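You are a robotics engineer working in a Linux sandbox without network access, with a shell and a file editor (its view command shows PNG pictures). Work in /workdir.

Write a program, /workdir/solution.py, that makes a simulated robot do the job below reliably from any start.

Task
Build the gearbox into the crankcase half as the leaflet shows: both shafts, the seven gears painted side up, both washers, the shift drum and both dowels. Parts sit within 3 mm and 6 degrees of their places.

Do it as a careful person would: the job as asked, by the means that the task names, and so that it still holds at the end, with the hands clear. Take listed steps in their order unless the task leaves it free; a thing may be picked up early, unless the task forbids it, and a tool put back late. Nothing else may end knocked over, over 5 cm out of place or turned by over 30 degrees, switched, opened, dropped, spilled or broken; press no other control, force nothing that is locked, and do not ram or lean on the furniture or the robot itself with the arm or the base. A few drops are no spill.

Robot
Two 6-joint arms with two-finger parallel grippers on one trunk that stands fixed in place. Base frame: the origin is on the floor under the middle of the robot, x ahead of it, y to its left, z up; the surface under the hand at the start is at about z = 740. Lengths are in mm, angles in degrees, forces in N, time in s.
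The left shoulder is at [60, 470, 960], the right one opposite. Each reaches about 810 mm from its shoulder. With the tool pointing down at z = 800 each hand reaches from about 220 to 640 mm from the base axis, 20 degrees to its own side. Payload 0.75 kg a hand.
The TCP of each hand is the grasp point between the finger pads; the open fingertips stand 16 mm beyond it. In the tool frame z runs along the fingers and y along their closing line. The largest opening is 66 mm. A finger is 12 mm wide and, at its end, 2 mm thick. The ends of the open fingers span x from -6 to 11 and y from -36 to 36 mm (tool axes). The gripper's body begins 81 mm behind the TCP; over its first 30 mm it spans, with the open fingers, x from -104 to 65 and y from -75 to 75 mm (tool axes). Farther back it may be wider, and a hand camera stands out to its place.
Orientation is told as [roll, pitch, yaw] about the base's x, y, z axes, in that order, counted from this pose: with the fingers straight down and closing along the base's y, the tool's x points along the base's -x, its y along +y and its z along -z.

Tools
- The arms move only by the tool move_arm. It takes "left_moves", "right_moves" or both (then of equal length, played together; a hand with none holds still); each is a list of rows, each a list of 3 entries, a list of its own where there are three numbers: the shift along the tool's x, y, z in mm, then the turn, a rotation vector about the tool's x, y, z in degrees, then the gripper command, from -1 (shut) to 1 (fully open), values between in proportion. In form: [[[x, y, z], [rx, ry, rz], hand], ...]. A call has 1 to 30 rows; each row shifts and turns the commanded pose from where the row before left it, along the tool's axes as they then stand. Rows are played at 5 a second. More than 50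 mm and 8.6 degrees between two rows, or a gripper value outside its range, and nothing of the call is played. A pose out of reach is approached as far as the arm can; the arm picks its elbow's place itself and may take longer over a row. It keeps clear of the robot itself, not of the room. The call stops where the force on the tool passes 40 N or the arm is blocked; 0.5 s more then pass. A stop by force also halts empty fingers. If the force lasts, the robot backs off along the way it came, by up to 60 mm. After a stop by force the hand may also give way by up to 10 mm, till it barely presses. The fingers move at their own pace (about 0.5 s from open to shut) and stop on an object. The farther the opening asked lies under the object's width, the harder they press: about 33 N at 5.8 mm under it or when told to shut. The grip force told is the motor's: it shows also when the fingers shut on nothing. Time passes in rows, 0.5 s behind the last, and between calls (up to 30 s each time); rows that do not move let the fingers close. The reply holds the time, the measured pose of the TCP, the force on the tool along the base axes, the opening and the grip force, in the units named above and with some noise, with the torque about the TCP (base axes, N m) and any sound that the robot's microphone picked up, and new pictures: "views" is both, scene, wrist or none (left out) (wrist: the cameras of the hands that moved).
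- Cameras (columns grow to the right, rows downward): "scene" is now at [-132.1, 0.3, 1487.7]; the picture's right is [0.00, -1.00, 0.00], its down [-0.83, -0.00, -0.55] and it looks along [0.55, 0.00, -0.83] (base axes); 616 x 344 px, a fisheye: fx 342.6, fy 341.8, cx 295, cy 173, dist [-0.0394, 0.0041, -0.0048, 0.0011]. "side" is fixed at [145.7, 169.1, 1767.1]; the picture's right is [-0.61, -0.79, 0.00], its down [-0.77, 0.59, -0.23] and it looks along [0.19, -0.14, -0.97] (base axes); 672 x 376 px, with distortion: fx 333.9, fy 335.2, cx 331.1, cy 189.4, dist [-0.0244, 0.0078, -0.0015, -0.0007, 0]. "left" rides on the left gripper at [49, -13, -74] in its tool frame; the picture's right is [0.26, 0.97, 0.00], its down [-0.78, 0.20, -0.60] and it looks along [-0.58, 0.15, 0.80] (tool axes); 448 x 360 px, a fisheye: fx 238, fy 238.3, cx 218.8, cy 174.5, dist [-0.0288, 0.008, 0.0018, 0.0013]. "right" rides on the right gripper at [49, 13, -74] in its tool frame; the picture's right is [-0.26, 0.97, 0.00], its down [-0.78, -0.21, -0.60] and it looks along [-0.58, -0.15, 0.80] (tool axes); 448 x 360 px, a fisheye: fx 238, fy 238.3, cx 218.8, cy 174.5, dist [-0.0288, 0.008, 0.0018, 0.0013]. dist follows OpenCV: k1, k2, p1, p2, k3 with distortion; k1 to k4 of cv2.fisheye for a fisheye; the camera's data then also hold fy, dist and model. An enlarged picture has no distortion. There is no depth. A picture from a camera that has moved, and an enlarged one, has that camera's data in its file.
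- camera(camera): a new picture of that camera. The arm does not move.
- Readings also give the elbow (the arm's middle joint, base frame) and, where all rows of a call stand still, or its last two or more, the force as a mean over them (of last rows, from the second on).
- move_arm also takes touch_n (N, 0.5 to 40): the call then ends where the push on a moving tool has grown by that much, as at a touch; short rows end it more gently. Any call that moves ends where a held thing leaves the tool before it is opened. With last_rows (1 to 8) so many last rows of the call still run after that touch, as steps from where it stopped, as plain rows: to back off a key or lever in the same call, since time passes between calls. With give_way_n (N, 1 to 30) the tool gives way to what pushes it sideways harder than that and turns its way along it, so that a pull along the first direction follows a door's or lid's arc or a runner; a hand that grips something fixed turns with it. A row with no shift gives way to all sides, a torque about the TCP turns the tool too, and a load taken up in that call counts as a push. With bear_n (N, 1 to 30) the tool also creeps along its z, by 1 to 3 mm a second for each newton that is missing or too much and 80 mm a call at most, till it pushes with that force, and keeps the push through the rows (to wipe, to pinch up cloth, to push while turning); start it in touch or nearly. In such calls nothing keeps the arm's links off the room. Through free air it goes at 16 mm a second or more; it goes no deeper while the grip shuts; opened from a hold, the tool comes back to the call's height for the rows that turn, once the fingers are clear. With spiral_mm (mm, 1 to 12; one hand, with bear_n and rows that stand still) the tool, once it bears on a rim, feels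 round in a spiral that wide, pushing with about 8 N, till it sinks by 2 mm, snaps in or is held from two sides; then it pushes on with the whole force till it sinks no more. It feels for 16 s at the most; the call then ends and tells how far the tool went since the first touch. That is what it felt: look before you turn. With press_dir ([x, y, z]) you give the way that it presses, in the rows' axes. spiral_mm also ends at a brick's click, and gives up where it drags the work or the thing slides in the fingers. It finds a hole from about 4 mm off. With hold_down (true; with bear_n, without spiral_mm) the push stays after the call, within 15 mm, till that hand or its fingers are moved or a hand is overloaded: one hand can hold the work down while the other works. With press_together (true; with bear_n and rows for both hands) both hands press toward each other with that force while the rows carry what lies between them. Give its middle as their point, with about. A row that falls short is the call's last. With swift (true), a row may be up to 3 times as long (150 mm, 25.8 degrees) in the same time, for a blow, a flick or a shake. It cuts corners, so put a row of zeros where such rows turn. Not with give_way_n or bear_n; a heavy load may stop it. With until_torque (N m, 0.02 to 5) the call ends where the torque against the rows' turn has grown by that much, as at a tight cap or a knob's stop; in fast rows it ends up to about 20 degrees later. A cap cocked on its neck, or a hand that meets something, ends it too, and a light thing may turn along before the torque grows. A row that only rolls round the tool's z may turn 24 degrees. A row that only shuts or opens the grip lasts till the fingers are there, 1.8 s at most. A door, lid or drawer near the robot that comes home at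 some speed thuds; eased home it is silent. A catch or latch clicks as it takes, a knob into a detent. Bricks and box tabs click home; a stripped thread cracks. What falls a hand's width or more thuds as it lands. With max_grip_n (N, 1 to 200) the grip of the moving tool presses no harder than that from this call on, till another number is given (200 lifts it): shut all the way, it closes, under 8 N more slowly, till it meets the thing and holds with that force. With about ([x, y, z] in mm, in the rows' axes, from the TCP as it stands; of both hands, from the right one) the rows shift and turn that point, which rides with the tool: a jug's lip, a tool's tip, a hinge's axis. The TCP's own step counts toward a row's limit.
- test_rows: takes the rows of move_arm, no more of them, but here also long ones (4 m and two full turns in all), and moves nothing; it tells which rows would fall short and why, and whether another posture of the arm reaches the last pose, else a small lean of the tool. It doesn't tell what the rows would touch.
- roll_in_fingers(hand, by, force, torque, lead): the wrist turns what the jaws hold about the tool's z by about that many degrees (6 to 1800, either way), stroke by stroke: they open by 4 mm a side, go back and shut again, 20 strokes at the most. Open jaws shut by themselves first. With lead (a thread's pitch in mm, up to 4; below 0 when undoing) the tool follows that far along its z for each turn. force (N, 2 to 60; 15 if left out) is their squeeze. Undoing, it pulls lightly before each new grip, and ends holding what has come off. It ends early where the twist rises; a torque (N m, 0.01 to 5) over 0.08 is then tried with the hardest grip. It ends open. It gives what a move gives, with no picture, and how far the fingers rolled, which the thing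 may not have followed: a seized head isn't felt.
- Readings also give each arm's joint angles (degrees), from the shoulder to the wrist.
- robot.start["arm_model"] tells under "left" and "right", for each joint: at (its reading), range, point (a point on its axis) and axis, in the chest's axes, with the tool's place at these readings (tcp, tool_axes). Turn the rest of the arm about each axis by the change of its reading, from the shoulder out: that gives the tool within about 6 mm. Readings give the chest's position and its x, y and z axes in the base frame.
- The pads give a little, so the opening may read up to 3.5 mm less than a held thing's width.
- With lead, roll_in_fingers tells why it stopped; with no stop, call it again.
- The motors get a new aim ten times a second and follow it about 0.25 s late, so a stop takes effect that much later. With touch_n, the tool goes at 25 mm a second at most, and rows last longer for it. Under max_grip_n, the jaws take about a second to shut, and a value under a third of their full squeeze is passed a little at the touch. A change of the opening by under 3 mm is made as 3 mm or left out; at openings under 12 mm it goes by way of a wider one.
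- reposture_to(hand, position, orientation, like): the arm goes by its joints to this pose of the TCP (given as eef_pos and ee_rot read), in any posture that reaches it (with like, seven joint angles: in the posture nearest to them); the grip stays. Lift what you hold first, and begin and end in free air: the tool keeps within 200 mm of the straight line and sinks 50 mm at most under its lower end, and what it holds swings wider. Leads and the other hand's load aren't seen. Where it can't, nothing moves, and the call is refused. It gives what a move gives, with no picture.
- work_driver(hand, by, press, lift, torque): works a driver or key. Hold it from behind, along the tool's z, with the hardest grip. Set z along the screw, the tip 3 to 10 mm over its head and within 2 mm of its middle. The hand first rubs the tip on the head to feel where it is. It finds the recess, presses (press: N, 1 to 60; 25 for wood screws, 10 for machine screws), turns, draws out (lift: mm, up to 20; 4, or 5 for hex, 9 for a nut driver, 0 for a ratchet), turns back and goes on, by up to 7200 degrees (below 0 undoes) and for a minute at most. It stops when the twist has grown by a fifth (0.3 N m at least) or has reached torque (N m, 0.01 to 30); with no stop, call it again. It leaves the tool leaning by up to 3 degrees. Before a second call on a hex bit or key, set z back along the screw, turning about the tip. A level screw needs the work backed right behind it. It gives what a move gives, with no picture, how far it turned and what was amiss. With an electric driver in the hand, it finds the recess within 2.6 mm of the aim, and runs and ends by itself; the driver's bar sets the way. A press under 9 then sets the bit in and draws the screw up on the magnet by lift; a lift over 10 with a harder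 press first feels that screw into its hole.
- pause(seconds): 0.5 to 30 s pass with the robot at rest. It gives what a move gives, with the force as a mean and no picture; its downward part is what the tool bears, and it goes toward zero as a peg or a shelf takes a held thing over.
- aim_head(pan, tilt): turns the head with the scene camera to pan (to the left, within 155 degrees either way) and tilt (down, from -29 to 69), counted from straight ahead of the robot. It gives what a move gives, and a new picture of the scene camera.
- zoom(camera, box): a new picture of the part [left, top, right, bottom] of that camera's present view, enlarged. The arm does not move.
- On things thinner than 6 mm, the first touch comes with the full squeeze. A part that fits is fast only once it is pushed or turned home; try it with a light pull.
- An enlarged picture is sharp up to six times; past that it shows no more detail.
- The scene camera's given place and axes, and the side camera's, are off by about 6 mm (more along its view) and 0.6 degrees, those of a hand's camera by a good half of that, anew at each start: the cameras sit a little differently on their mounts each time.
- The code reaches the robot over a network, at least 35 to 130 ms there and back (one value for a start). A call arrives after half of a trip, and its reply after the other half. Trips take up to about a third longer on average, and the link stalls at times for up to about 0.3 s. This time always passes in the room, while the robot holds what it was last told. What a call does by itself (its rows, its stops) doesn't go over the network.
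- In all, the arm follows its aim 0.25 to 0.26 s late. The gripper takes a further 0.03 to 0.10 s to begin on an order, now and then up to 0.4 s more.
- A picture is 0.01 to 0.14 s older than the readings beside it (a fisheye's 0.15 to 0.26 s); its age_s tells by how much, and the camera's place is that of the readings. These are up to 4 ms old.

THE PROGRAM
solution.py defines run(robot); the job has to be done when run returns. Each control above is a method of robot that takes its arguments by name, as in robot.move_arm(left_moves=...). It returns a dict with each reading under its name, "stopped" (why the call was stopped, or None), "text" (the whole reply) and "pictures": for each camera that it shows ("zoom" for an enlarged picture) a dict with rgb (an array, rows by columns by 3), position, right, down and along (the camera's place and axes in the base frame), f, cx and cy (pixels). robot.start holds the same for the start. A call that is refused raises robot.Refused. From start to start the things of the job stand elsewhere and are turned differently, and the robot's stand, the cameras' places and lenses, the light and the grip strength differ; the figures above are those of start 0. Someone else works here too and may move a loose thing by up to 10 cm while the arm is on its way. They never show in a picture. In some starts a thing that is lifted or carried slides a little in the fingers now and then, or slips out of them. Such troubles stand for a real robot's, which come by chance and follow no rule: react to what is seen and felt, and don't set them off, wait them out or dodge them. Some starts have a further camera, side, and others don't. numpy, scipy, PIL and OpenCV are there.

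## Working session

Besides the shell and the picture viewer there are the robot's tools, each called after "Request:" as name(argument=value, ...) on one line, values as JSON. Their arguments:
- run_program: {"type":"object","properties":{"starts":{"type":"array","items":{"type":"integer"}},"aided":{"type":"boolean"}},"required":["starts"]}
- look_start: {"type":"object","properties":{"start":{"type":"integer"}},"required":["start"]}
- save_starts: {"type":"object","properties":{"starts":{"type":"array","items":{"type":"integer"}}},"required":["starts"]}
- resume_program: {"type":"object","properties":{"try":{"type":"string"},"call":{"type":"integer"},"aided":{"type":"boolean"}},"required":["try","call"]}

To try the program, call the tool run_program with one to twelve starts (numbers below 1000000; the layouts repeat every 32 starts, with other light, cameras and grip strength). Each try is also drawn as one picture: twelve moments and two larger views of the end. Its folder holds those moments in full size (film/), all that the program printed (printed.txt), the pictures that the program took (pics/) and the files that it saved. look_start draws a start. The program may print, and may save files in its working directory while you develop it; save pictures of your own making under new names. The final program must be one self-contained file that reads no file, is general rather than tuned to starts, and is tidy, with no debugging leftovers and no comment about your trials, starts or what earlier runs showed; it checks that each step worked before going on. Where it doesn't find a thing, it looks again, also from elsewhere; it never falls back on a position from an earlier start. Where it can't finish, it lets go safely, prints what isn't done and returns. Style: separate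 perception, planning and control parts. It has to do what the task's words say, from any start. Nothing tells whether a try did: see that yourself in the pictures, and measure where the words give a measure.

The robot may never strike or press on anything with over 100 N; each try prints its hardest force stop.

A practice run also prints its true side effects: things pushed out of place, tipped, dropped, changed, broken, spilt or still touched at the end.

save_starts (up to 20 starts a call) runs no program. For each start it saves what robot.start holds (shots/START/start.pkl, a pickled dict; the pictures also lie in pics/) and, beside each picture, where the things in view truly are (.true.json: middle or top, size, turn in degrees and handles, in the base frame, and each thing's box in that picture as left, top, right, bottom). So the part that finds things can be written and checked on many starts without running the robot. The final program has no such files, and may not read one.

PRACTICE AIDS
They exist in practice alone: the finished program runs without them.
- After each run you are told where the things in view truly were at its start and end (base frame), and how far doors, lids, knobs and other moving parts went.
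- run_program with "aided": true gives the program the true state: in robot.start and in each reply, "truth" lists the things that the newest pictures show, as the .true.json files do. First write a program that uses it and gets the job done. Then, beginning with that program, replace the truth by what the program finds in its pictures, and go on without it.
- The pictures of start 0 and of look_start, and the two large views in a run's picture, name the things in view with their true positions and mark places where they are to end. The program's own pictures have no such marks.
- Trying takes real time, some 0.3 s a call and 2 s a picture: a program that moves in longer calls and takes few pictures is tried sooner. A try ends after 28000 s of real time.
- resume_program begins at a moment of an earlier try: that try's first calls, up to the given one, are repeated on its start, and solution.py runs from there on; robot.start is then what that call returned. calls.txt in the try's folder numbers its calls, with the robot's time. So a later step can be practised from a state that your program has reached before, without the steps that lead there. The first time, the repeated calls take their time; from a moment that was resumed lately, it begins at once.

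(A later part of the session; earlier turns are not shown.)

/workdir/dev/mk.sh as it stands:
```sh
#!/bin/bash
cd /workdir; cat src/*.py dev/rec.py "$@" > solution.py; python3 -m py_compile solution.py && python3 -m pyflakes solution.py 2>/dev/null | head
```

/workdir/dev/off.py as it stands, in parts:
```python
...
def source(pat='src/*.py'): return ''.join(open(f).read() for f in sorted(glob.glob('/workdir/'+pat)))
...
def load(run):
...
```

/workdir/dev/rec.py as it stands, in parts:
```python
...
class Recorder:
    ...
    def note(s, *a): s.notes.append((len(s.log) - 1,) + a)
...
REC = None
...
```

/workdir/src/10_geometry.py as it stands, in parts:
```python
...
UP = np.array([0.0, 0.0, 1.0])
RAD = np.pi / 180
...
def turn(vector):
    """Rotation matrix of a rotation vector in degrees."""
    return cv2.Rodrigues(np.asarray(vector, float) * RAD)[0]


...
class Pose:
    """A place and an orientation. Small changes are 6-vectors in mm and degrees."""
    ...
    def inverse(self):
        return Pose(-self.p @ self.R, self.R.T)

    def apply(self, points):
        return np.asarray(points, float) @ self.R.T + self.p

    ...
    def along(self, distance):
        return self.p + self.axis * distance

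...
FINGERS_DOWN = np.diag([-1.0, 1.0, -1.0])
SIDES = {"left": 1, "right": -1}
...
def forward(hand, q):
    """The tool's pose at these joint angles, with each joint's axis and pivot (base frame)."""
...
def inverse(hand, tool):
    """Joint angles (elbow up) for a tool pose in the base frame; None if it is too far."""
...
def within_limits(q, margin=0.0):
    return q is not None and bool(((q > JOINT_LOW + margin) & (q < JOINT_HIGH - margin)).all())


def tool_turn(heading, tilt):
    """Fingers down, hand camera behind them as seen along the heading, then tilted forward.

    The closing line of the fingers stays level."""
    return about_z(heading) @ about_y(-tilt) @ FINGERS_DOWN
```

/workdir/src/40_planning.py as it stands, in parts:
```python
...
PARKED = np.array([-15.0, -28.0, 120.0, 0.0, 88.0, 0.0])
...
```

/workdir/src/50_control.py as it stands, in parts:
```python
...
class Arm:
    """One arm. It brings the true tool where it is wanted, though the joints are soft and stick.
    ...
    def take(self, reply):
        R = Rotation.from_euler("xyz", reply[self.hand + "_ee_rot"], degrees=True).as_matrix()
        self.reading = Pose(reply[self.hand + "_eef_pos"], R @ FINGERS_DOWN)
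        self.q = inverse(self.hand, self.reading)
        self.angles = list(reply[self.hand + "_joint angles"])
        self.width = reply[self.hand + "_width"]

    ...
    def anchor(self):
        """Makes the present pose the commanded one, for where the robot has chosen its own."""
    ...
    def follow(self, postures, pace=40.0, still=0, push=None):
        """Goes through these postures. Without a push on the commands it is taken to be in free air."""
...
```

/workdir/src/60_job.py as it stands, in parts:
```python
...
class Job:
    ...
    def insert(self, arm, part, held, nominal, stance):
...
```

```bash
cd /workdir && cat > dev/j8.py <<'E'
import sys; sys.path.insert(0,'/workdir/dev')
from off import *
exec(source('src/[01]*.py'))
def rd(r,h):
    R=Rotation.from_euler("xyz", r[h+"_ee_rot"], degrees=True).as_matrix()
    return Pose(r[h+"_eef_pos"],R@FINGERS_DOWN)
def torques(r,h):
    P=rd(r,h); q=inverse(h,P); _,ax,pv=forward(h,q)
    F=np.array(r[h+'_wrist_force']); T=np.array(r[h+'_torque'])
    return q,-(np.cross(ax,(P.p-pv)/1000)@F+ax@T)
if __name__=='__main__':
  for run in sys.argv[1:]:
    log,notes=load(run)
    for h in SIDES:
      cmd=rd(log[0][2],h); L=[];T=[];Q=[]
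      for i,(n,k,r) in enumerate(log):
        if n=='move_arm' and h+'_moves' in k:
            for s,t,g in k[h+'_moves']: cmd=cmd@Pose(s,turn(t))
            if r['stopped']: break
            q,t=torques(r,h); L.append(inverse(h,cmd)-q); T.append(t); Q.append(q)
      L=np.array(L);T=np.array(T);Q=np.array(Q)
      if len(L)<10: continue
      print(run,h,len(L))
      for j in range(6):
        A=np.column_stack([T[:,j],np.ones(len(T))]); c=np.linalg.lstsq(A,L[:,j],rcond=None)[0]
        print('  ',j,'K %.0f off %.2f sdlead %.2f res %.2f'%(1/c[0]/RAD,c[1],L[:,j].std(),(L[:,j]-A@c).std()), 'diffres %.2f'%(np.median(np.abs(np.diff(L[:,j]-A@c)))*1.05), 'Tmean %.2f sd %.2f'%(T[:,j].mean(),T[:,j].std()))
E
python3 dev/j8.py 011 009 007; python3 - <<'E'
import sys; sys.path.insert(0,'/workdir/dev')
from off import *
log,notes=load('011')
for i in (1,2,33,35,484,486,487,488): print(i,log[i][0],log[i][2].get('text'))
E
```

```text
011 left 183
   0 K 351 off -0.00 sdlead 0.15 res 0.13 diffres 0.09 Tmean 0.14 sd 0.53
   1 K 226 off -0.99 sdlead 1.01 res 0.83 diffres 0.35 Tmean 1.00 sd 2.26
   2 K 613 off -0.56 sdlead 0.43 res 0.37 diffres 0.24 Tmean 0.75 sd 2.17
   3 K 308 off 0.18 sdlead 0.21 res 0.21 diffres 0.12 Tmean 0.03 sd 0.14
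   4 K -44039 off -0.02 sdlead 0.28 res 0.28 diffres 0.22 Tmean 0.23 sd 1.37
   5 K 308 off -0.14 sdlead 0.27 res 0.27 diffres 0.13 Tmean 0.01 sd 0.03
011 right 223
   0 K 283 off 0.10 sdlead 0.18 res 0.14 diffres 0.08 Tmean 0.27 sd 0.52
   1 K 242 off -0.94 sdlead 1.01 res 0.74 diffres 0.34 Tmean 1.28 sd 2.91
   2 K 474 off -0.70 sdlead 0.46 res 0.36 diffres 0.20 Tmean 0.70 sd 2.39
   3 K 130 off 0.07 sdlead 0.20 res 0.18 diffres 0.10 Tmean 0.07 sd 0.19
   4 K -2488 off 0.09 sdlead 0.29 res 0.29 diffres 0.17 Tmean -0.02 sd 1.35
   5 K 29 off 0.07 sdlead 0.25 res 0.24 diffres 0.10 Tmean 0.00 sd 0.04
009 left 73
   0 K 375 off 0.05 sdlead 0.10 res 0.09 diffres 0.06 Tmean -0.01 sd 0.27
   1 K 239 off 0.07 sdlead 0.63 res 0.58 diffres 0.24 Tmean 0.05 sd 1.05
   2 K 1319 off 0.07 sdlead 0.22 res 0.21 diffres 0.13 Tmean -0.68 sd 1.82
   3 K 580 off -0.50 sdlead 0.08 res 0.08 diffres 0.02 Tmean 0.00 sd 0.11
   4 K 1233 off -0.08 sdlead 0.22 res 0.21 diffres 0.12 Tmean -0.62 sd 1.16
   5 K 105 off 0.18 sdlead 0.13 res 0.13 diffres 0.04 Tmean 0.00 sd 0.02
009 right 73
   0 K 311 off 0.00 sdlead 0.14 res 0.12 diffres 0.09 Tmean -0.13 sd 0.40
   1 K 687 off -0.62 sdlead 0.55 res 0.51 diffres 0.25 Tmean 0.10 sd 2.27
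   2 K -27573 off 1.02 sdlead 0.38 res 0.38 diffres 0.26 Tmean -0.80 sd 2.70
   3 K 519 off -0.57 sdlead 0.10 res 0.10 diffres 0.03 Tmean 0.01 sd 0.12
   4 K 729 off -0.54 sdlead 0.32 res 0.28 diffres 0.19 Tmean -0.97 sd 1.96
   5 K 26 off 0.13 sdlead 0.15 res 0.14 diffres 0.08 Tmean 0.01 sd 0.03
007 left 93
   0 K 456 off 0.02 sdlead 0.31 res 0.30 diffres 0.07 Tmean -0.03 sd 0.31
   1 K 139 off -0.42 sdlead 1.01 res 0.85 diffres 0.55 Tmean -0.39 sd 1.32
   2 K 1090 off 0.17 sdlead 0.31 res 0.29 diffres 0.16 Tmean -0.27 sd 2.04
   3 K 425 off 0.01 sdlead 0.22 res 0.22 diffres 0.11 Tmean -0.01 sd 0.13
   4 K 2015 off -0.29 sdlead 0.30 res 0.30 diffres 0.18 Tmean -0.08 sd 1.37
   5 K 26 off 0.00 sdlead 0.24 res 0.23 diffres 0.13 Tmean -0.00 sd 0.03
007 right 31
   0 K 889 off 0.04 sdlead 0.16 res 0.16 diffres 0.16 Tmean -0.01 sd 0.32
   1 K 167 off -0.08 sdlead 0.81 res 0.73 diffres 1.07 Tmean -0.03 sd 1.01
   2 K 396 off -0.02 sdlead 0.39 res 0.24 diffres 0.16 Tmean -0.03 sd 2.13
   3 K 55 off -0.24 sdlead 0.44 res 0.41 diffres 0.28 Tmean 0.04 sd 0.15
   4 K -4733 off -0.03 sdlead 0.31 res 0.31 diffres 0.30 Tmean -0.08 sd 1.22
   5 K 40 off 0.18 sdlead 0.37 res 0.36 diffres 0.25 Tmean 0.01 sd 0.04
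1 reposture_to time_s: 0.8
left_eef_pos: [334.7, 116.5, 1001.8]
left_ee_rot: [0.8, 0.5, 0.0]
left_wrist_force: [-1.9, 2.2, 1.5]
left_torque: [-0.11, -0.06, -0.01]
left_width: 66.0
left_grip_force: 0.0
left_joint angles: [52.2, 18.6, 0.0, 76.0, -0.1, 86.4, 52.1]
left_elbow: [152.9, 349.9, 1225.0]
right_eef_pos: [314.7, -162.9, 1059.8]
right_ee_rot: [-0.4, 0.4, 0.0]
right_wrist_force: [3.0, 3.2, 4.1]
right_torque: [-0.13, 0.18, 0.0]
right_width: 66.0
right_grip_force: 0.1
right_joint angles: [50.3, 8.1, 0.0, 79.9, 0.1, 92.6, 50.2]
right_elbow: [124.0, -392.1, 1249.0]
chest position: [-0.1, 0.1, 960.0]
chest axes: [[1.0, 0.0, 0.0], [0.0, 1.0, 0.0], [0.0, 0.0, 1.0]]
head pan, tilt: [0.2, 56.3]
2 move_arm time_s: 4.6
left_eef_pos: [266.2, 524.2, 1040.1]
left_ee_rot: [-0.1, 0.7, 14.8]
left_wrist_force: [7.2, 2.1, 2.5]
left_torque: [0.09, -0.21, -0.01]
left_width: 66.0
left_grip_force: 0.0
left_joint angles: [-14.8, -27.1, 0.0, 119.9, 0.1, 88.1, 0.0]
left_elbow: [-21.1, 449.0, 1254.1]
right_eef_pos: [314.5, -163.0, 1059.4]
right_ee_rot: [-0.4, 0.4, 0.0]
right_wrist_force: [1.8, 2.5, 1.6]
right_torque: [-0.14, 0.16, 0.03]
right_width: 66.0
right_grip_force: 0.0
right_joint angles: [50.3, 8.0, 0.0, 80.0, 0.1, 92.6, 50.2]
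right_elbow: [124.0, -392.1, 1249.0]
left joints allow a turn about the tool's z of: [170.0, -170.0]
chest position: [-0.1, 0.1, 960.0]
chest axes: [[1.0, 0.0, 0.0], [0.0, 1.0, 0.0], [0.0, 0.0, 1.0]]
head pan, tilt: [0.2, 56.3]
33 move_arm time_s: 72.2
left_eef_pos: [262.0, 524.6, 1040.4]
left_ee_rot: [-0.1, 0.7, 15.0]
left_wrist_force: [2.7, 0.6, -0.5]
left_torque: [0.03, 0.0, 0.03]
left_width: 66.0
left_grip_force: 0.1
left_joint angles: [-15.3, -28.0, 0.0, 120.4, 0.1, 88.3, -0.3]
left_elbow: [-25.1, 447.0, 1253.0]
right_eef_pos: [502.0, -205.3, 805.2]
right_ee_rot: [2.1, -7.1, 31.0]
right_wrist_force: [2.9, 1.1, 3.7]
right_torque: [-0.05, 0.22, -0.05]
right_width: 31.0
right_grip_force: 0.1
right_joint angles: [30.0, 38.5, 0.0, 82.4, 2.8, 52.1, -2.8]
right_elbow: [262.0, -352.9, 1158.0]
right joints allow a turn about the tool's z of: [170.0, -170.0]
chest position: [-0.1, 0.1, 960.0]
chest axes: [[1.0, 0.0, 0.0], [0.0, 1.0, 0.0], [0.0, 0.0, 1.0]]
head pan, tilt: [0.0, 52.1]
35 move_arm time_s: 74.1
left_eef_pos: [262.0, 524.6, 1040.4]
left_ee_rot: [-0.1, 0.7, 15.0]
left_wrist_force: [1.7, -0.4, 0.0]
left_mean force: [1.26, 0.36, 0.0]
left_torque: [0.03, 0.02, 0.02]
left_width: 66.0
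left_grip_force: 0.0
left_joint angles: [-15.3, -28.0, 0.0, 120.4, 0.1, 88.3, -0.3]
left_elbow: [-25.1, 447.0, 1253.0]
right_eef_pos: [501.2, -206.5, 802.0]
right_ee_rot: [2.2, -7.1, 31.1]
right_wrist_force: [2.3, 1.6, 7.5]
right_mean force: [2.49, 1.56, 6.67]
right_torque: [-0.3, 0.25, 0.05]
right_width: 16.1
right_grip_force: 32.9
right_joint angles: [30.0, 38.6, 0.0, 82.9, 2.9, 51.4, -3.0]
right_elbow: [263.1, -352.9, 1157.1]
right joints allow a turn about the tool's z of: [170.0, -170.0]
chest position: [-0.2, 0.1, 960.0]
chest axes: [[1.0, 0.0, 0.0002], [0.0, 1.0, 0.0], [-0.0002, 0.0, 1.0]]
head pan, tilt: [0.0, 52.1]
484 move_arm time_s: 584.5
left_eef_pos: [264.9, 525.4, 1048.2]
left_ee_rot: [-0.2, -1.1, 14.9]
left_wrist_force: [2.2, 0.4, -0.1]
left_torque: [-0.01, 0.01, -0.03]
left_width: 65.5
left_grip_force: 0.1
left_joint angles: [-15.3, -28.6, 0.0, 119.4, 0.2, 88.2, -0.4]
left_elbow: [-27.8, 446.0, 1252.1]
right_eef_pos: [261.2, -293.7, 758.3]
right_ee_rot: [-1.1, -8.1, 150.1]
right_wrist_force: [-4.6, -7.0, 23.3]
right_torque: [-0.67, 0.37, 0.12]
right_width: 41.9
right_grip_force: 2.9
right_joint angles: [35.4, 17.7, 0.0, 137.3, 16.5, 28.4, -129.5]
right_elbow: [180.1, -383.8, 1228.1]
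right joints allow a turn about the tool's z of: [300.0, -40.0]
chest position: [-0.3, 0.2, 960.0]
chest axes: [[1.0, 0.0, 0.0002], [0.0, 1.0, -0.0001], [-0.0002, 0.0001, 1.0]]
head pan, tilt: [0.0, 52.1]
486 move_arm time_s: 586.1
left_eef_pos: [265.0, 525.6, 1048.4]
left_ee_rot: [-0.2, -1.1, 15.0]
left_wrist_force: [1.2, 1.1, -0.1]
left_torque: [0.02, 0.0, -0.01]
left_width: 65.5
left_grip_force: 0.0
left_joint angles: [-15.3, -28.6, 0.0, 119.4, 0.2, 88.2, -0.4]
left_elbow: [-27.8, 446.0, 1252.1]
right_eef_pos: [261.5, -293.4, 758.2]
right_ee_rot: [-1.2, -8.1, 150.0]
right_wrist_force: [-4.1, -8.9, 36.7]
right_torque: [-1.15, 0.57, 0.14]
right_width: 42.7
right_grip_force: 5.9
right_joint angles: [35.4, 17.7, 0.0, 137.3, 16.7, 28.3, -129.6]
right_elbow: [180.9, -384.0, 1228.2]
right joints allow a turn about the tool's z of: [300.0, -40.0]
chest position: [-0.4, 0.2, 960.0]
chest axes: [[1.0, 0.0, 0.0004], [0.0, 1.0, -0.0002], [-0.0004, 0.0002, 1.0]]
head pan, tilt: [0.0, 52.1]
487 move_arm time_s: 587.0
left_eef_pos: [265.0, 525.7, 1048.4]
left_ee_rot: [-0.2, -1.1, 15.0]
left_wrist_force: [-2.3, 0.1, -1.8]
left_torque: [0.1, -0.19, 0.04]
left_width: 65.5
left_grip_force: 0.2
left_joint angles: [-15.3, -28.6, 0.0, 119.4, 0.2, 88.2, -0.4]
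left_elbow: [-27.8, 446.0, 1252.1]
right_eef_pos: [261.2, -293.9, 758.3]
right_ee_rot: [-1.1, -8.3, 150.0]
right_wrist_force: [-1.9, -2.0, 9.6]
right_torque: [-0.31, -0.12, 0.01]
right_width: 41.5
right_grip_force: 1.7
right_joint angles: [35.3, 17.7, 0.0, 137.3, 16.8, 28.5, -129.6]
right_elbow: [181.1, -385.0, 1228.0]
right joints allow a turn about the tool's z of: [300.0, -40.0]
chest position: [-0.2, 0.2, 960.0]
chest axes: [[1.0, 0.0, 0.0001], [0.0, 1.0, -0.0001], [-0.0001, 0.0001, 1.0]]
head pan, tilt: [0.0, 52.1]
stops so far: 1, the hardest at 46 N
stopped in row 1 (right hand): the force on the tool passed its limit at 46 N (the readings are from after the stop); the commanded pose is now the measured one
488 reposture_to time_s: 587.8
left_eef_pos: [265.0, 525.7, 1048.5]
left_ee_rot: [-0.2, -1.1, 15.0]
left_wrist_force: [-1.6, -0.3, -2.7]
left_torque: [0.06, -0.18, 0.0]
left_width: 65.5
left_grip_force: 0.1
left_joint angles: [-15.3, -28.6, 0.0, 119.4, 0.2, 88.2, -0.4]
left_elbow: [-27.8, 446.0, 1252.1]
right_eef_pos: [261.1, -294.0, 758.4]
right_ee_rot: [-1.1, -8.3, 149.9]
right_wrist_force: [-0.7, -1.7, 10.3]
right_torque: [-0.19, -0.13, -0.06]
right_width: 41.3
right_grip_force: 1.0
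right_joint angles: [35.3, 17.7, 0.0, 137.3, 16.8, 28.5, -129.7]
right_elbow: [181.1, -385.0, 1228.0]
chest position: [-0.2, 0.2, 960.0]
chest axes: [[1.0, 0.0, 0.0001], [0.0, 1.0, -0.0001], [-0.0001, 0.0001, 1.0]]
head pan, tilt: [0.0, 52.1]
stops so far: 1, the hardest at 46 N
```

```bash
cd /workdir && cat > dev/j9.py <<'E'
import sys; sys.path.insert(0,'/workdir/dev')
from off import *
exec(source('src/[01]*.py'))
log,notes=load(sys.argv[1]); lo,hi=int(sys.argv[2]),int(sys.argv[3])
last={}
for i,(n,k,r) in enumerate(log):
    if n=='move_arm' and 'left_eef_pos' in r:
        h='left' if 'left_moves' in k else 'right'
        p=np.array(r[h+'_eef_pos']); d=p-last.get(h,p); last[h]=p
        if lo<=i<=hi: print(i,h[0],len(k[h+'_moves']),'z %.1f'%p[2],'d',d.round(1),'F',r[h+'_wrist_force'],r.get(h+'_mean force',''),'w',r[h+'_width'],r[h+'_grip_force'])
E
python3 dev/j9.py 011 24 130 | cut -c1-130; python3 dev/j9.py 011 300 336 | cut -c1-130
```

```text
24 r 24 z 904.5 d [  23.1 -136.5  -49.2] F [8.8, 4.7, -0.1] [9.34, 5.15, 0.55] w 66.0 0.0
27 r 2 z 886.5 d [ -0.1   0.  -18. ] F [1.0, 0.4, 2.8]  w 31.0 0.1
28 r 1 z 885.6 d [ 0.5  1.6 -0.9] F [5.7, 2.1, 1.6]  w 31.0 0.0
29 r 8 z 809.9 d [  0.4  -0.4 -75.7] F [2.1, 0.7, 3.6]  w 31.0 0.2
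30 r 1 z 805.1 d [-1.1 -0.6 -4.8] F [-8.7, -5.6, 1.8]  w 31.0 0.2
31 r 1 z 806.5 d [0.5 0.8 1.4] F [-5.8, -3.2, -1.8]  w 31.0 0.1
32 r 1 z 807.6 d [0.5 0.9 1.1] F [-6.2, -3.1, -0.1]  w 31.0 0.0
33 r 2 z 805.2 d [ 2.   1.5 -2.4] F [2.9, 1.1, 3.7]  w 31.0 0.1
34 r 1 z 802.2 d [-1.  -0.9 -3. ] F [1.8, 1.2, 3.0]  w 31.0 0.1
35 r 2 z 802.0 d [ 0.2 -0.3 -0.2] F [2.3, 1.6, 7.5] [2.49, 1.56, 6.67] w 16.1 32.9
36 r 2 z 802.4 d [-0.6 -0.3  0.4] F [-0.8, -0.6, -8.4]  w 16.1 32.6
37 r 1 z 803.9 d [0.1 0.1 1.5] F [0.7, -0.2, -8.1]  w 16.1 32.3
38 r 1 z 806.4 d [ 0.  -0.2  2.5] F [0.1, -0.2, -8.6]  w 16.1 32.8
39 r 1 z 809.4 d [-0.1  0.3  3. ] F [-0.3, 0.0, -8.4]  w 16.1 33.0
40 r 1 z 813.4 d [ 0.  -0.2  4. ] F [0.4, 0.1, -8.3]  w 16.1 33.3
41 r 1 z 817.5 d [-0.2  0.2  4.1] F [-0.5, 0.7, -8.1]  w 16.1 32.8
42 r 15 z 858.3 d [-86.  189.1  40.8] F [2.3, 2.1, 1.2] [0.16, -0.35, 1.13] w 16.1 33.0
45 r 1 z 849.3 d [-0.3 -0.5 -9. ] F [-2.5, -2.2, 0.2]  w 16.1 32.7
46 r 1 z 843.4 d [ 0.8  1.3 -5.9] F [-1.1, -1.4, 0.6]  w 16.1 33.2
47 r 1 z 843.4 d [-0.8 -1.2  0. ] F [-5.3, -7.1, -4.5]  w 16.1 33.4
48 r 1 z 844.5 d [1.3 1.8 1.1] F [6.3, 7.9, -1.5]  w 16.1 33.5
49 r 1 z 843.6 d [-0.6 -0.7 -0.9] F [7.0, 8.4, -2.4]  w 16.1 33.1
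50 r 2 z 841.5 d [-0.6 -0.2 -2.1] F [2.0, 2.6, 2.0]  w 16.1 33.0
51 r 1 z 839.4 d [ 0.8 -0.1 -2.1] F [0.5, -0.7, 2.2]  w 16.1 33.1
52 r 1 z 836.8 d [ 0.8  0.  -2.6] F [2.2, 3.2, 1.8]  w 16.1 33.0
53 r 1 z 836.6 d [-0.1  0.  -0.2] F [-0.1, -0.6, 0.6]  w 16.1 33.5
54 r 1 z 835.8 d [-0.4  0.  -0.8] F [2.2, 1.1, -0.6]  w 16.1 33.7
55 r 1 z 835.3 d [-0.1  0.  -0.5] F [2.0, -0.1, -2.8]  w 16.1 33.0
56 r 1 z 833.9 d [ 0.1 -0.1 -1.4] F [8.8, 8.4, -1.4]  w 16.1 33.1
57 r 3 z 827.4 d [ 0.1 -0.2 -6.5] F [3.6, 2.0, 1.5]  w 16.1 32.5
58 r 1 z 824.9 d [ 0.1  0.1 -2.5] F [1.2, -1.9, 6.1]  w 16.1 32.8
59 r 1 z 824.9 d [0. 0. 0.] F [-5.4, -8.6, 4.3]  w 16.1 33.2
60 r 1 z 824.9 d [0.1 0.  0. ] F [2.8, 1.2, 7.1]  w 16.1 33.2
61 r 1 z 824.8 d [ 0.   0.  -0.1] F [5.5, 5.3, 10.3]  w 16.1 33.3
62 r 1 z 824.8 d [0.1 0.1 0. ] F [6.5, 4.3, 11.2]  w 16.1 32.5
63 r 1 z 824.8 d [0. 0. 0.] F [5.3, 3.3, 12.2]  w 16.1 32.7
64 r 1 z 824.7 d [ 0.1  0.1 -0.1] F [4.8, 3.9, 13.0]  w 16.1 33.1
65 r 1 z 824.7 d [0. 0. 0.] F [1.4, -1.7, 11.8]  w 16.1 33.1
66 r 1 z 824.8 d [0.1 0.2 0.1] F [-3.2, -6.4, 7.8]  w 16.1 33.1
67 r 2 z 824.8 d [0. 0. 0.] F [3.3, 0.7, 4.9]  w 16.1 32.8
68 r 2 z 824.7 d [ 0.  -0.1 -0.1] F [-0.5, -3.8, 12.9]  w 16.1 32.7
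69 r 1 z 824.8 d [-0.1  0.   0.1] F [-7.4, -12.2, 9.7]  w 16.1 32.9
70 r 1 z 824.7 d [ 0.1  0.1 -0.1] F [-8.4, -13.4, 10.5]  w 16.1 32.9
71 r 1 z 824.7 d [ 0.  -0.1  0. ] F [6.0, 5.0, 15.6]  w 16.1 32.7
72 r 1 z 824.9 d [-0.1 -0.2  0.2] F [0.2, 0.5, -1.9]  w 16.1 33.3
73 r 2 z 824.9 d [ 0.  -0.2  0. ] F [3.3, 4.3, -1.8] [3.23, 3.71, -1.31] w 23.2 0.0
74 r 9 z 922.0 d [-2.3 -1.  97.1] F [-1.0, -0.7, -5.2]  w 23.2 0.0
75 r 2 z 926.0 d [0.5 0.2 4. ] F [-1.2, -0.9, -4.8] [-1.24, -1.36, -4.96] w 66.0 0.0
78 r 11 z 895.1 d [  37.8 -236.1  -30.9] F [9.3, 4.6, 0.0] [8.79, 4.92, -0.94] w 66.0 0.1
81 r 2 z 881.8 d [  0.9  -1.  -13.3] F [1.3, 0.8, 2.6]  w 31.0 0.0
82 r 1 z 876.0 d [-0.3  0.3 -5.8] F [2.0, 0.4, 4.0]  w 31.0 0.2
83 r 1 z 873.7 d [-1.1 -0.5 -2.3] F [2.8, 1.7, 0.6]  w 31.0 0.0
84 r 7 z 809.3 d [ -0.7  -1.5 -64.4] F [3.4, 0.4, 2.6]  w 31.0 0.1
85 r 1 z 805.1 d [-0.1  0.3 -4.2] F [0.2, 0.1, 2.8]  w 31.0 0.0
86 r 1 z 801.0 d [ 0.7  0.1 -4.1] F [2.6, 1.2, 3.8]  w 31.0 0.0
87 r 1 z 799.4 d [-0.1 -0.2 -1.6] F [1.1, 1.0, 3.5]  w 31.0 0.0
88 r 2 z 799.2 d [ 0.  -0.2 -0.2] F [2.8, 1.1, 7.4] [2.14, 1.14, 5.86] w 16.0 33.4
89 r 2 z 799.3 d [-0.8 -0.3  0.1] F [2.7, 1.4, -9.2]  w 16.0 33.1
90 r 1 z 801.1 d [-0.1 -0.1  1.8] F [1.2, 1.7, -8.9]  w 16.0 33.2
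91 r 1 z 804.6 d [-0.3  0.2  3.5] F [1.8, 0.5, -8.2]  w 16.0 32.9
92 r 1 z 807.5 d [0.2 0.  2.9] F [0.0, 0.2, -8.4]  w 16.0 33.5
93 r 1 z 811.2 d [-0.1 -0.1  3.7] F [-0.5, 0.5, -7.8]  w 16.0 33.0
94 r 1 z 814.5 d [ 0.  -0.1  3.3] F [-0.7, -0.6, -6.1]  w 16.0 32.7
95 r 17 z 856.1 d [-37.  201.1  41.6] F [0.0, -0.3, 1.1] [-0.4, -0.18, 1.05] w 16.0 32.9
98 r 1 z 848.9 d [ 1.8  0.3 -7.2] F [-1.8, -2.2, 1.1]  w 16.0 33.0
99 r 1 z 841.6 d [-2.9  1.  -7.3] F [1.7, 0.2, 2.4]  w 16.0 32.7
100 r 1 z 841.0 d [-0.3 -1.2 -0.6] F [-6.2, -6.9, -2.9]  w 16.0 33.5
101 r 2 z 839.4 d [ 1.   0.6 -1.6] F [-9.3, -10.1, -0.9]  w 16.0 33.1
102 r 1 z 841.2 d [ 1.8 -0.3  1.8] F [-4.8, -6.3, -2.9]  w 16.0 33.2
103 r 1 z 842.5 d [-0.4  1.6  1.3] F [3.5, 3.2, -2.0]  w 16.0 33.0
104 r 1 z 842.0 d [-0.4  0.1 -0.5] F [-0.8, -0.8, -3.0]  w 16.0 33.2
105 r 1 z 842.2 d [-0.6 -0.7  0.2] F [-3.9, -5.1, -3.9]  w 16.0 32.7
106 r 1 z 841.4 d [ 1.3  1.1 -0.8] F [0.1, 1.1, -2.0]  w 16.0 32.9
107 r 2 z 840.2 d [-0.2 -0.2 -1.2] F [2.9, 3.4, 2.1]  w 16.0 33.5
108 r 1 z 837.8 d [-0.5 -0.9 -2.4] F [2.6, 1.9, 2.7]  w 16.0 33.2
109 r 1 z 836.8 d [ 0.7  0.1 -1. ] F [-0.8, -1.8, 3.1]  w 16.0 32.7
110 r 1 z 833.0 d [ 0.4 -0.1 -3.8] F [2.9, 1.5, 2.1]  w 16.0 32.6
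111 r 2 z 832.6 d [-0.1  0.1 -0.4] F [7.8, 7.1, -4.2]  w 16.0 33.4
112 r 3 z 825.5 d [-0.1  0.2 -7.1] F [1.6, 0.5, 2.4]  w 16.0 32.4
113 r 1 z 823.0 d [ 0.1  0.  -2.5] F [2.4, 0.0, 8.3]  w 16.0 33.4
114 r 1 z 822.9 d [ 0.3  0.  -0.1] F [5.2, 3.7, 11.5]  w 16.0 33.5
115 r 1 z 822.9 d [0. 0. 0.] F [5.1, 2.9, 11.1]  w 16.0 33.1
116 r 1 z 822.9 d [ 0.  -0.1  0. ] F [-3.4, -6.2, 7.5]  w 16.0 32.7
117 r 1 z 822.8 d [ 0.1  0.1 -0.1] F [5.6, 3.5, 13.4]  w 16.0 33.1
118 r 1 z 822.8 d [ 0.  -0.1  0. ] F [4.2, 1.8, 11.8]  w 16.0 33.1
119 r 1 z 822.8 d [ 0.  -0.1  0. ] F [-2.5, -7.2, 11.5]  w 16.1 32.7
120 r 1 z 822.8 d [-0.1  0.   0. ] F [-3.7, -7.1, 11.1]  w 16.0 32.8
121 r 1 z 822.8 d [0.1 0.  0. ] F [0.7, -2.5, 13.4]  w 16.0 33.2
122 r 1 z 822.8 d [0. 0. 0.] F [-0.2, -1.5, 14.3]  w 16.0 33.3
123 r 1 z 822.8 d [0.  0.1 0. ] F [-3.6, -6.7, 15.1]  w 16.0 33.6
124 r 1 z 822.9 d [-0.1 -0.1  0.1] F [-2.8, -3.4, -2.5]  w 16.0 33.0
125 r 2 z 823.2 d [0.2 0.  0.3] F [-2.2, -3.5, -1.2] [-2.52, -3.39, -2.33] w 23.0 0.1
126 r 8 z 905.4 d [-0.6 -0.9 82.2] F [-0.9, -0.7, -5.8]  w 23.0 0.0
127 r 2 z 907.2 d [-0.1  0.2  1.8] F [1.6, 2.2, -4.2] [1.11, 0.93, -4.33] w 65.6 0.0
130 r 21 z 1048.1 d [-147.2 -469.8  140.9] F [6.4, -0.4, 3.0] [6.22, -1.53, 3.04] w 65.6 0.1
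300 l 1 z 785.2 d [-3.1  2.5 -6.7] F [1.3, -1.8, 3.7]  w 40.6 0.0
301 l 1 z 782.7 d [-0.3  1.9 -2.5] F [1.6, -1.8, 3.9]  w 40.6 0.1
302 l 1 z 765.4 d [ -2.2   1.9 -17.3] F [-2.4, 3.4, 3.2]  w 40.6 0.1
303 l 1 z 762.6 d [ 0.   0.7 -2.8] F [-4.0, 5.5, 4.4]  w 40.6 0.1
304 l 1 z 763.7 d [ 1.9 -1.   1.1] F [-4.6, 3.1, -0.2]  w 40.6 0.2
305 l 2 z 760.0 d [ 0.5 -1.4 -3.7] F [1.0, -0.5, 3.6]  w 40.6 0.1
306 l 1 z 757.5 d [-0.3  0.1 -2.5] F [1.9, -1.3, 3.6]  w 40.6 0.0
307 l 2 z 757.3 d [-0.3  0.5 -0.2] F [3.4, -1.3, 8.8] [2.51, -0.67, 7.88] w 26.2 33.0
308 l 22 z 926.9 d [ 176.5 -179.8  169.6] F [-0.7, 0.7, 0.4] [-6.23, 8.04, -1.4] w 26.2 33.0
311 l 2 z 909.9 d [ -0.4   0.5 -17. ] F [1.2, -1.9, 2.9]  w 26.2 33.1
312 l 1 z 903.8 d [ 0.9 -0.9 -6.1] F [1.0, -2.7, 2.6]  w 26.2 32.8
313 l 1 z 902.6 d [-0.9 -0.9 -1.2] F [5.6, -6.7, -0.2]  w 26.2 32.8
314 l 2 z 897.5 d [ 0.2  0.  -5.1] F [2.3, -3.2, 3.3]  w 26.2 33.6
315 l 1 z 893.1 d [-0.7  0.7 -4.4] F [3.2, -3.4, 3.0]  w 26.2 33.7
316 l 2 z 882.0 d [  0.5   0.  -11.1] F [-4.6, 5.9, 0.6]  w 26.2 32.9
317 l 2 z 873.3 d [ 0.7 -0.4 -8.7] F [1.5, -2.9, 3.0]  w 26.2 33.3
318 l 2 z 864.7 d [-0.3 -0.7 -8.6] F [1.5, -1.4, 3.6]  w 26.2 32.7
319 l 2 z 855.8 d [-0.7  0.9 -8.9] F [1.9, -2.9, 3.2]  w 26.2 32.9
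320 l 2 z 847.9 d [ 1.  -0.7 -7.9] F [2.4, -2.8, 3.6]  w 26.2 32.7
321 l 2 z 838.9 d [-1.1  0.4 -9. ] F [1.5, -1.5, 3.2]  w 26.2 33.3
322 l 2 z 830.4 d [ 0.1  0.2 -8.5] F [2.3, -2.9, 3.4]  w 26.2 32.8
323 l 2 z 821.7 d [ 0.4 -0.6 -8.7] F [2.4, -2.2, 2.8]  w 26.2 33.3
324 l 1 z 817.8 d [ 0.6 -0.3 -3.9] F [2.3, -2.7, 7.1]  w 26.2 32.7
325 l 2 z 817.7 d [-0.1 -0.3 -0.1] F [9.6, -11.0, -0.7]  w 26.2 33.1
326 l 1 z 817.6 d [ 0.   0.  -0.1] F [9.7, -12.3, 2.1]  w 26.2 33.0
327 l 1 z 817.7 d [0.  0.1 0.1] F [9.7, -11.7, 3.0]  w 26.2 33.1
328 l 2 z 817.3 d [ 0.4 -0.4 -0.4] F [4.1, -4.8, 16.9]  w 26.2 33.4
329 l 1 z 817.4 d [0.  0.  0.1] F [-5.6, 8.9, 10.1]  w 26.2 33.2
330 l 1 z 817.4 d [0. 0. 0.] F [-4.0, 6.9, 12.6]  w 26.2 32.5
331 l 1 z 817.3 d [ 0.   0.1 -0.1] F [3.4, -2.9, 14.7]  w 26.2 33.4
332 l 1 z 817.3 d [0.1 0.  0. ] F [-7.8, 11.9, 14.0]  w 26.2 33.5
333 l 1 z 817.3 d [-0.1  0.2  0. ] F [-2.3, 2.3, -0.3]  w 26.2 32.6
334 l 2 z 817.4 d [0.  0.  0.1] F [0.0, -0.4, 0.6] [-0.27, -0.53, 0.38] w 33.2 0.0
335 l 10 z 912.8 d [-0.4  1.3 95.4] F [0.6, -0.8, -5.1]  w 33.2 0.1
336 l 2 z 918.0 d [0.9 0.4 5.2] F [-1.5, 2.2, -5.5] [1.99, -3.07, -3.63] w 66.0 0.0
```

```bash
cd /workdir && cat > dev/exp7.py <<'E'
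def main(robot):
    arms = {h: Arm(robot, h) for h in SIDES}
    rng = np.random.default_rng(1)
    for h, arm in arms.items():
        arm.take(robot.pause(seconds=0.5)); arm.anchor(); arm.follow([PARKED])
    for h, arm in arms.items():
        arm.take(robot.pause(seconds=0.5)); arm.anchor(); REC.note('anchor', h)
        s = SIDES[h]
        for k in range(14):
            while True:
                p = np.array([rng.uniform(230, 500), s * rng.uniform(-50, 380), rng.uniform(900, 930)])
                q = inverse(h, Pose(p, tool_turn(rng.uniform(0, 360), rng.uniform(-25, 25))))
                if within_limits(q, 8) and abs(q[5]) < 100: break
            arm.bias[:] = 0
            arm.follow([q], still=1)
            for m in range(3):
                d = rng.choice([-1, 1], 6) * rng.uniform(0.4, 1.0, 6)
                arm.bias[:] = 0
                arm.follow([arm.q + d])
        arm.follow([PARKED])
E
dev/mk.sh dev/exp7.py
```

```text
(no output)
```

Request:
run_program(starts=[0,32,1], aided=true)

```text
start 0: the program ran to its end; ended at 183 s after 124 calls; force stops 0; side effects: none; picture: runs/012_start0/film.png
truly, at the start (base frame, mm): main shaft middle [500.0, -205.0, 803.0], turned 90.0 degrees; countershaft middle [450.0, -255.0, 795.0], turned 90.0 degrees; red marked gear middle [456.0, 224.0, 748.0], turned 156.0 degrees; yellow marked gear middle [637.0, 203.0, 748.0], turned -73.0 degrees; green marked gear middle [419.0, 149.0, 748.0], turned -180.0 degrees; blue marked gear middle [269.0, -80.0, 748.0], turned -63.0 degrees; white marked gear middle [239.0, 162.0, 748.0], turned 0.0 degrees; orange marked gear middle [247.0, 27.0, 748.0], turned -61.0 degrees; purple marked gear middle [302.0, 195.0, 748.0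], turned 158.0 degrees; thrust washer middle [282.0, -200.0, 748.0], turned 90.0 degrees; case dowel middle [282.0, -336.0, 750.0], turned 117.0 degrees; thrust washer middle [264.0, -293.0, 741.0], turned 56.0 degrees; case dowel middle [366.0, -306.0, 750.0], turned 103.0 degrees; shift drum middle [232.0, -195.0, 785.0], turned 158.0 degrees; yellow bullet plug middle [324.0, -386.0, 746.0], turned 0.0 degrees; red bullet plug middle [252.0, -386.0, 746.0], turned 0.0 degrees
truly, at the end (base frame, mm): main shaft middle [500.0, -205.0, 803.0], turned 90.0 degrees; countershaft middle [450.0, -255.0, 795.0], turned 90.0 degrees; red marked gear middle [456.0, 224.0, 748.0], turned 156.0 degrees; yellow marked gear middle [637.0, 203.0, 748.0], turned -73.0 degrees; green marked gear middle [419.0, 149.0, 748.0], turned -180.0 degrees; blue marked gear middle [269.0, -80.0, 748.0], turned -63.0 degrees; white marked gear middle [239.0, 162.0, 748.0], turned 0.0 degrees; orange marked gear middle [247.0, 27.0, 748.0], turned -61.0 degrees; purple marked gear middle [302.0, 195.0, 748.0], turned 158.0 degrees; thrust washer middle [282.0, -200.0, 748.0], turned 90.0 degrees; case dowel middle [282.0, -336.0, 750.0], turned 117.0 degrees; thrust washer middle [264.0, -293.0, 741.0], turned 56.0 degrees; case dowel middle [366.0, -306.0, 750.0], turned 103.0 degrees; shift drum middle [232.0, -195.0, 785.0], turned 158.0 degrees; white bullet plug middle [288.0, -416.0, 746.0], turned 0.0 degrees; green bullet plug middle [360.0, -436.0, 746.0], turned 0.0 degrees
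calls 125 real 93 cpu 1

start 32: the program ran to its end; ended at 182 s after 124 calls; force stops 0; side effects: none; picture: runs/012_start32/film.png
truly, at the start (base frame, mm): main shaft middle [500.0, -205.0, 803.0], turned 90.0 degrees; countershaft middle [450.0, -255.0, 795.0], turned 90.0 degrees; red marked gear middle [456.0, 224.0, 748.0], turned 156.0 degrees; yellow marked gear middle [637.0, 203.0, 748.0], turned -73.0 degrees; green marked gear middle [419.0, 149.0, 748.0], turned -180.0 degrees; blue marked gear middle [269.0, -80.0, 748.0], turned -63.0 degrees; white marked gear middle [239.0, 162.0, 748.0], turned 0.0 degrees; orange marked gear middle [247.0, 27.0, 748.0], turned -61.0 degrees; purple marked gear middle [302.0, 195.0, 748.0], turned 158.0 degrees; thrust washer middle [282.0, -200.0, 748.0], turned 90.0 degrees; case dowel middle [282.0, -336.0, 750.0], turned 117.0 degrees; thrust washer middle [264.0, -293.0, 741.0], turned 56.0 degrees; case dowel middle [366.0, -306.0, 750.0], turned 103.0 degrees; shift drum middle [232.0, -195.0, 785.0], turned 158.0 degrees; yellow bullet plug middle [324.0, -386.0, 746.0], turned 0.0 degrees; red bullet plug middle [252.0, -386.0, 746.0], turned 0.0 degrees
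truly, at the end (base frame, mm): main shaft middle [500.0, -205.0, 803.0], turned 90.0 degrees; countershaft middle [450.0, -255.0, 795.0], turned 90.0 degrees; red marked gear middle [456.0, 224.0, 748.0], turned 156.0 degrees; yellow marked gear middle [637.0, 203.0, 748.0], turned -73.0 degrees; green marked gear middle [419.0, 149.0, 748.0], turned -180.0 degrees; blue marked gear middle [269.0, -80.0, 748.0], turned -63.0 degrees; white marked gear middle [239.0, 162.0, 748.0], turned 0.0 degrees; orange marked gear middle [247.0, 27.0, 748.0], turned -61.0 degrees; purple marked gear middle [302.0, 195.0, 748.0], turned 158.0 degrees; thrust washer middle [282.0, -200.0, 748.0], turned 90.0 degrees; case dowel middle [282.0, -336.0, 750.0], turned 117.0 degrees; thrust washer middle [264.0, -293.0, 741.0], turned 56.0 degrees; case dowel middle [366.0, -306.0, 750.0], turned 103.0 degrees; shift drum middle [232.0, -195.0, 785.0], turned 158.0 degrees; white bullet plug middle [288.0, -416.0, 746.0], turned 0.0 degrees; green bullet plug middle [360.0, -436.0, 746.0], turned 0.0 degrees
calls 125 real 94 cpu 1

start 1: the program ran to its end; ended at 187 s after 124 calls; force stops 0; side effects: none; picture: runs/012_start1/film.png
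truly, at the start (base frame, mm): main shaft middle [550.0, -255.0, 803.0], turned 90.0 degrees; countershaft middle [500.0, -305.0, 795.0], turned 90.0 degrees; red marked gear middle [462.0, 121.0, 748.0], turned -79.0 degrees; yellow marked gear middle [328.0, 109.0, 748.0], turned -32.0 degrees; green marked gear middle [370.0, 182.0, 748.0], turned 90.0 degrees; blue marked gear middle [309.0, 191.0, 748.0], turned -179.0 degrees; white marked gear middle [289.0, -84.0, 748.0], turned -163.0 degrees; orange marked gear middle [323.0, -148.0, 748.0], turned -132.0 degrees; purple marked gear middle [354.0, -46.0, 748.0], turned 154.0 degrees; thrust washer middle [330.0, -205.0, 741.0], turned 86.0 degrees; case dowel middle [400.0, -379.0, 750.0], turned -113.0 degrees; thrust washer middle [294.0, -334.0, 741.0], turned 77.0 degrees; case dowel middle [283.0, 27.0, 750.0], turned 176.0 degrees; shift drum middle [605.0, -339.0, 785.0], turned -180.0 degrees; red bullet plug middle [302.0, -436.0, 746.0], turned 0.0 degrees; yellow bullet plug middle [374.0, -436.0, 746.0], turned 0.0 degrees
truly, at the end (base frame, mm): main shaft middle [550.0, -255.0, 803.0], turned 90.0 degrees; countershaft middle [500.0, -305.0, 795.0], turned 90.0 degrees; red marked gear middle [462.0, 121.0, 748.0], turned -79.0 degrees; yellow marked gear middle [328.0, 109.0, 748.0], turned -32.0 degrees; green marked gear middle [370.0, 182.0, 748.0], turned 90.0 degrees; blue marked gear middle [309.0, 191.0, 748.0], turned -179.0 degrees; white marked gear middle [289.0, -84.0, 748.0], turned -163.0 degrees; orange marked gear middle [323.0, -148.0, 748.0], turned -132.0 degrees; purple marked gear middle [354.0, -46.0, 748.0], turned 154.0 degrees; thrust washer middle [330.0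, -205.0, 741.0], turned 86.0 degrees; case dowel middle [400.0, -379.0, 750.0], turned -113.0 degrees; thrust washer middle [294.0, -334.0, 741.0], turned 77.0 degrees; case dowel middle [283.0, 27.0, 750.0], turned 176.0 degrees; shift drum middle [605.0, -339.0, 785.0], turned -180.0 degrees; white bullet plug middle [338.0, -466.0, 746.0], turned 0.0 degrees; red bullet plug middle [302.0, -436.0, 746.0], turned 0.0 degrees
calls 125 real 92 cpu 1
```

```bash
ls /workdir/runs
```

```text
003_start0
004_start0
005_start0
005_start32
006_start0
007_start0
008_start0
009_start0
010_start0
011_start0
012_start0
012_start1
012_start32
```

```bash
cd /workdir && cat > dev/j10.py <<'E'
import sys; sys.path.insert(0,'/workdir/dev')
from off import *
exec(source('src/[01]*.py'))
def rd(r,h):
    R=Rotation.from_euler("xyz", r[h+"_ee_rot"], degrees=True).as_matrix()
    return Pose(r[h+"_eef_pos"],R@FINGERS_DOWN)
def levers(h,q):
    P,ax,pv=forward(h,q)
    # gravity torque about each axis of unit masses at elbow, wrist, tool middle
    pts=[pv[2],pv[4],P.along(-90),P.apply([40,0,-90])]
    G=np.array([[np.cross(p-pv[j],-UP)@ax[j] for p in pts] for j in range(6)])/500
    G[2:,0]=0;G[4:,1]=0; G[:,3]-=G[:,2]
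    return G
ALL=[]
for run in sys.argv[1:]:
    log,notes=load('/workdir/runs/'+run)
    for h in SIDES:
      i0=[n[0] for n in notes if n[1]=='anchor' and n[2]==h][0]
      cmd=rd(log[i0-1][2],h); pq=inverse(h,cmd); D=[]
      for i,(n,k,r) in enumerate(log):
        if i>i0 and n=='move_arm' and h+'_moves' in k:
            for s,t,g in k[h+'_moves']: cmd=cmd@Pose(s,turn(t))
            q=inverse(h,rd(r,h)); D.append((inverse(h,cmd)-q,q-pq,levers(h,q),q)); pq=q
      L,dq,G,Q=[np.array(x) for x in zip(*D)]; S=np.sign(dq); ALL.append((L,dq,G,Q))
      print(run,h)
      for j in range(6):
        g=(G[:,j]@[0.5,0.5,0.6,0]); ok=np.abs(dq[:,j])>0.15
        A=np.column_stack([np.ones(len(L)),g,S[:,j],S[:,j]*np.abs(g)])[ok]; c=np.linalg.lstsq(A,L[ok,j],rcond=1e-6)[0]
        print('  ',j,c,'res %.3f'%(L[ok,j]-A@c).std(),'g %.2f %.2f'%(g.mean(),g.std()))
L,dq,G,Q=[np.concatenate(x) for x in zip(*ALL)]; S=np.sign(dq)
np.set_printoptions(precision=3)
for j in range(6):
    ok=np.abs(dq[:,j])>0.15; g=(G[:,j]@[0.5,0.5,0.6,0])
    A=np.column_stack([np.ones(len(L)),G[:,j],S[:,j],S[:,j]*np.abs(g)])[ok]; c=np.linalg.lstsq(A,L[ok,j],rcond=1e-6)[0]
    big=np.abs(dq[ok]).max(1)>3; r=L[ok,j]-A@c
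    print(j,c,'res %.3f big %.3f small %.3f'%(r.std(),r[big].std(),r[~big].std()),'side*res big %.3f'%(r*S[ok,j])[big].mean())
E
python3 dev/j10.py 012_start0 012_start32 012_start1
```

```text
012_start0 left
   0 [-0.04  0.    0.18  0.  ] res 0.081 g 0.00 0.00
   1 [ 0.02 -1.2   0.43  0.61] res 0.388 g 1.09 0.27
   2 [-1.02  1.16  1.78 -2.36] res 0.181 g 0.59 0.04
   3 [ 0.04 -3.43  0.19  0.27] res 0.148 g 0.00 0.03
   4 [-0.01 -3.12  0.16  0.81] res 0.179 g -0.01 0.02
   5 [-0.01  0.    0.17  0.  ] res 0.176 g -0.00 0.00
012_start0 right
   0 [-0.04  0.    0.18  0.  ] res 0.100 g 0.00 0.00
   1 [-0.07 -1.01  0.33  0.64] res 0.265 g 0.86 0.31
   2 [ 0.4  -1.24  0.76 -0.6 ] res 0.192 g 0.57 0.04
   3 [-0.01 -2.7   0.16 -0.42] res 0.129 g -0.00 0.02
   4 [-0.07 -2.84  0.24  0.13] res 0.179 g -0.01 0.02
   5 [-0.03  0.    0.21  0.  ] res 0.176 g 0.00 0.00
012_start32 left
   0 [-0.01  0.    0.19  0.  ] res 0.141 g 0.00 0.00
   1 [-0.21 -0.84  0.78  0.23] res 0.214 g 1.09 0.27
   2 [-0.26 -0.1   3.13 -4.85] res 0.350 g 0.59 0.04
   3 [ 0.03 -3.61  0.1   1.99] res 0.132 g 0.00 0.03
   4 [-0.05 -3.2   0.13  1.02] res 0.295 g -0.01 0.02
   5 [0.03 0.   0.19 0.  ] res 0.221 g 0.00 0.00
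012_start32 right
   0 [-0.08  0.    0.17  0.  ] res 0.168 g 0.00 0.00
   1 [ 0.15 -1.32  0.48  0.48] res 0.385 g 0.86 0.31
   2 [-0.34  0.03  0.96 -1.02] res 0.233 g 0.57 0.04
   3 [ 0.03 -3.47  0.24 -4.09] res 0.119 g -0.00 0.02
   4 [-0.01  0.25  0.2   1.54] res 0.211 g -0.01 0.02
   5 [-0.11  0.    0.16  0.  ] res 0.200 g 0.00 0.00
012_start1 left
   0 [0.03 0.   0.16 0.  ] res 0.136 g 0.00 0.00
   1 [ 0.22 -1.41  0.35  0.55] res 0.399 g 1.09 0.28
   2 [-0.7   0.87  0.51 -0.33] res 0.300 g 0.59 0.04
   3 [ 0.01 -3.05  0.14  1.29] res 0.123 g 0.00 0.03
   4 [-0.05  0.57  0.17 -2.28] res 0.206 g -0.01 0.02
   5 [0.06 0.   0.24 0.  ] res 0.203 g 0.00 0.00
012_start1 right
   0 [-0.08  0.    0.16  0.  ] res 0.185 g 0.00 0.00
   1 [-0.36 -0.69  0.7   0.25] res 0.370 g 0.86 0.31
   2 [-1.46  2.21  1.5  -1.85] res 0.258 g 0.57 0.04
   3 [ 0.12 -4.98  0.18 -3.29] res 0.178 g -0.00 0.02
   4 [-0.07 -4.84  0.23 -0.4 ] res 0.197 g -0.01 0.02
   5 [-0.14  0.    0.13  0.  ] res 0.274 g 0.00 0.00
0 [-0.037  0.     0.     0.     0.     0.175  0.   ] res 0.145 big 0.193 small 0.124 side*res big -0.007
1 [-0.291 -1.094  0.196 -0.861  0.33   0.551  0.402] res 0.359 big 0.233 small 0.412 side*res big 0.036
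2 [-0.292  0.    -0.977  0.963 -0.733  1.666 -2.269] res 0.279 big 0.326 small 0.255 side*res big 0.065
3 [ 0.029 -0.    -0.    -2.102  0.336  0.16  -0.13 ] res 0.150 big 0.156 small 0.145 side*res big -0.023
4 [-0.027  0.     0.    -1.342  0.179  0.195 -0.226] res 0.225 big 0.237 small 0.220 side*res big 0.037
5 [-0.028 -0.     0.     0.     8.468  0.187 -0.   ] res 0.225 big 0.266 small 0.207 side*res big 0.012
```

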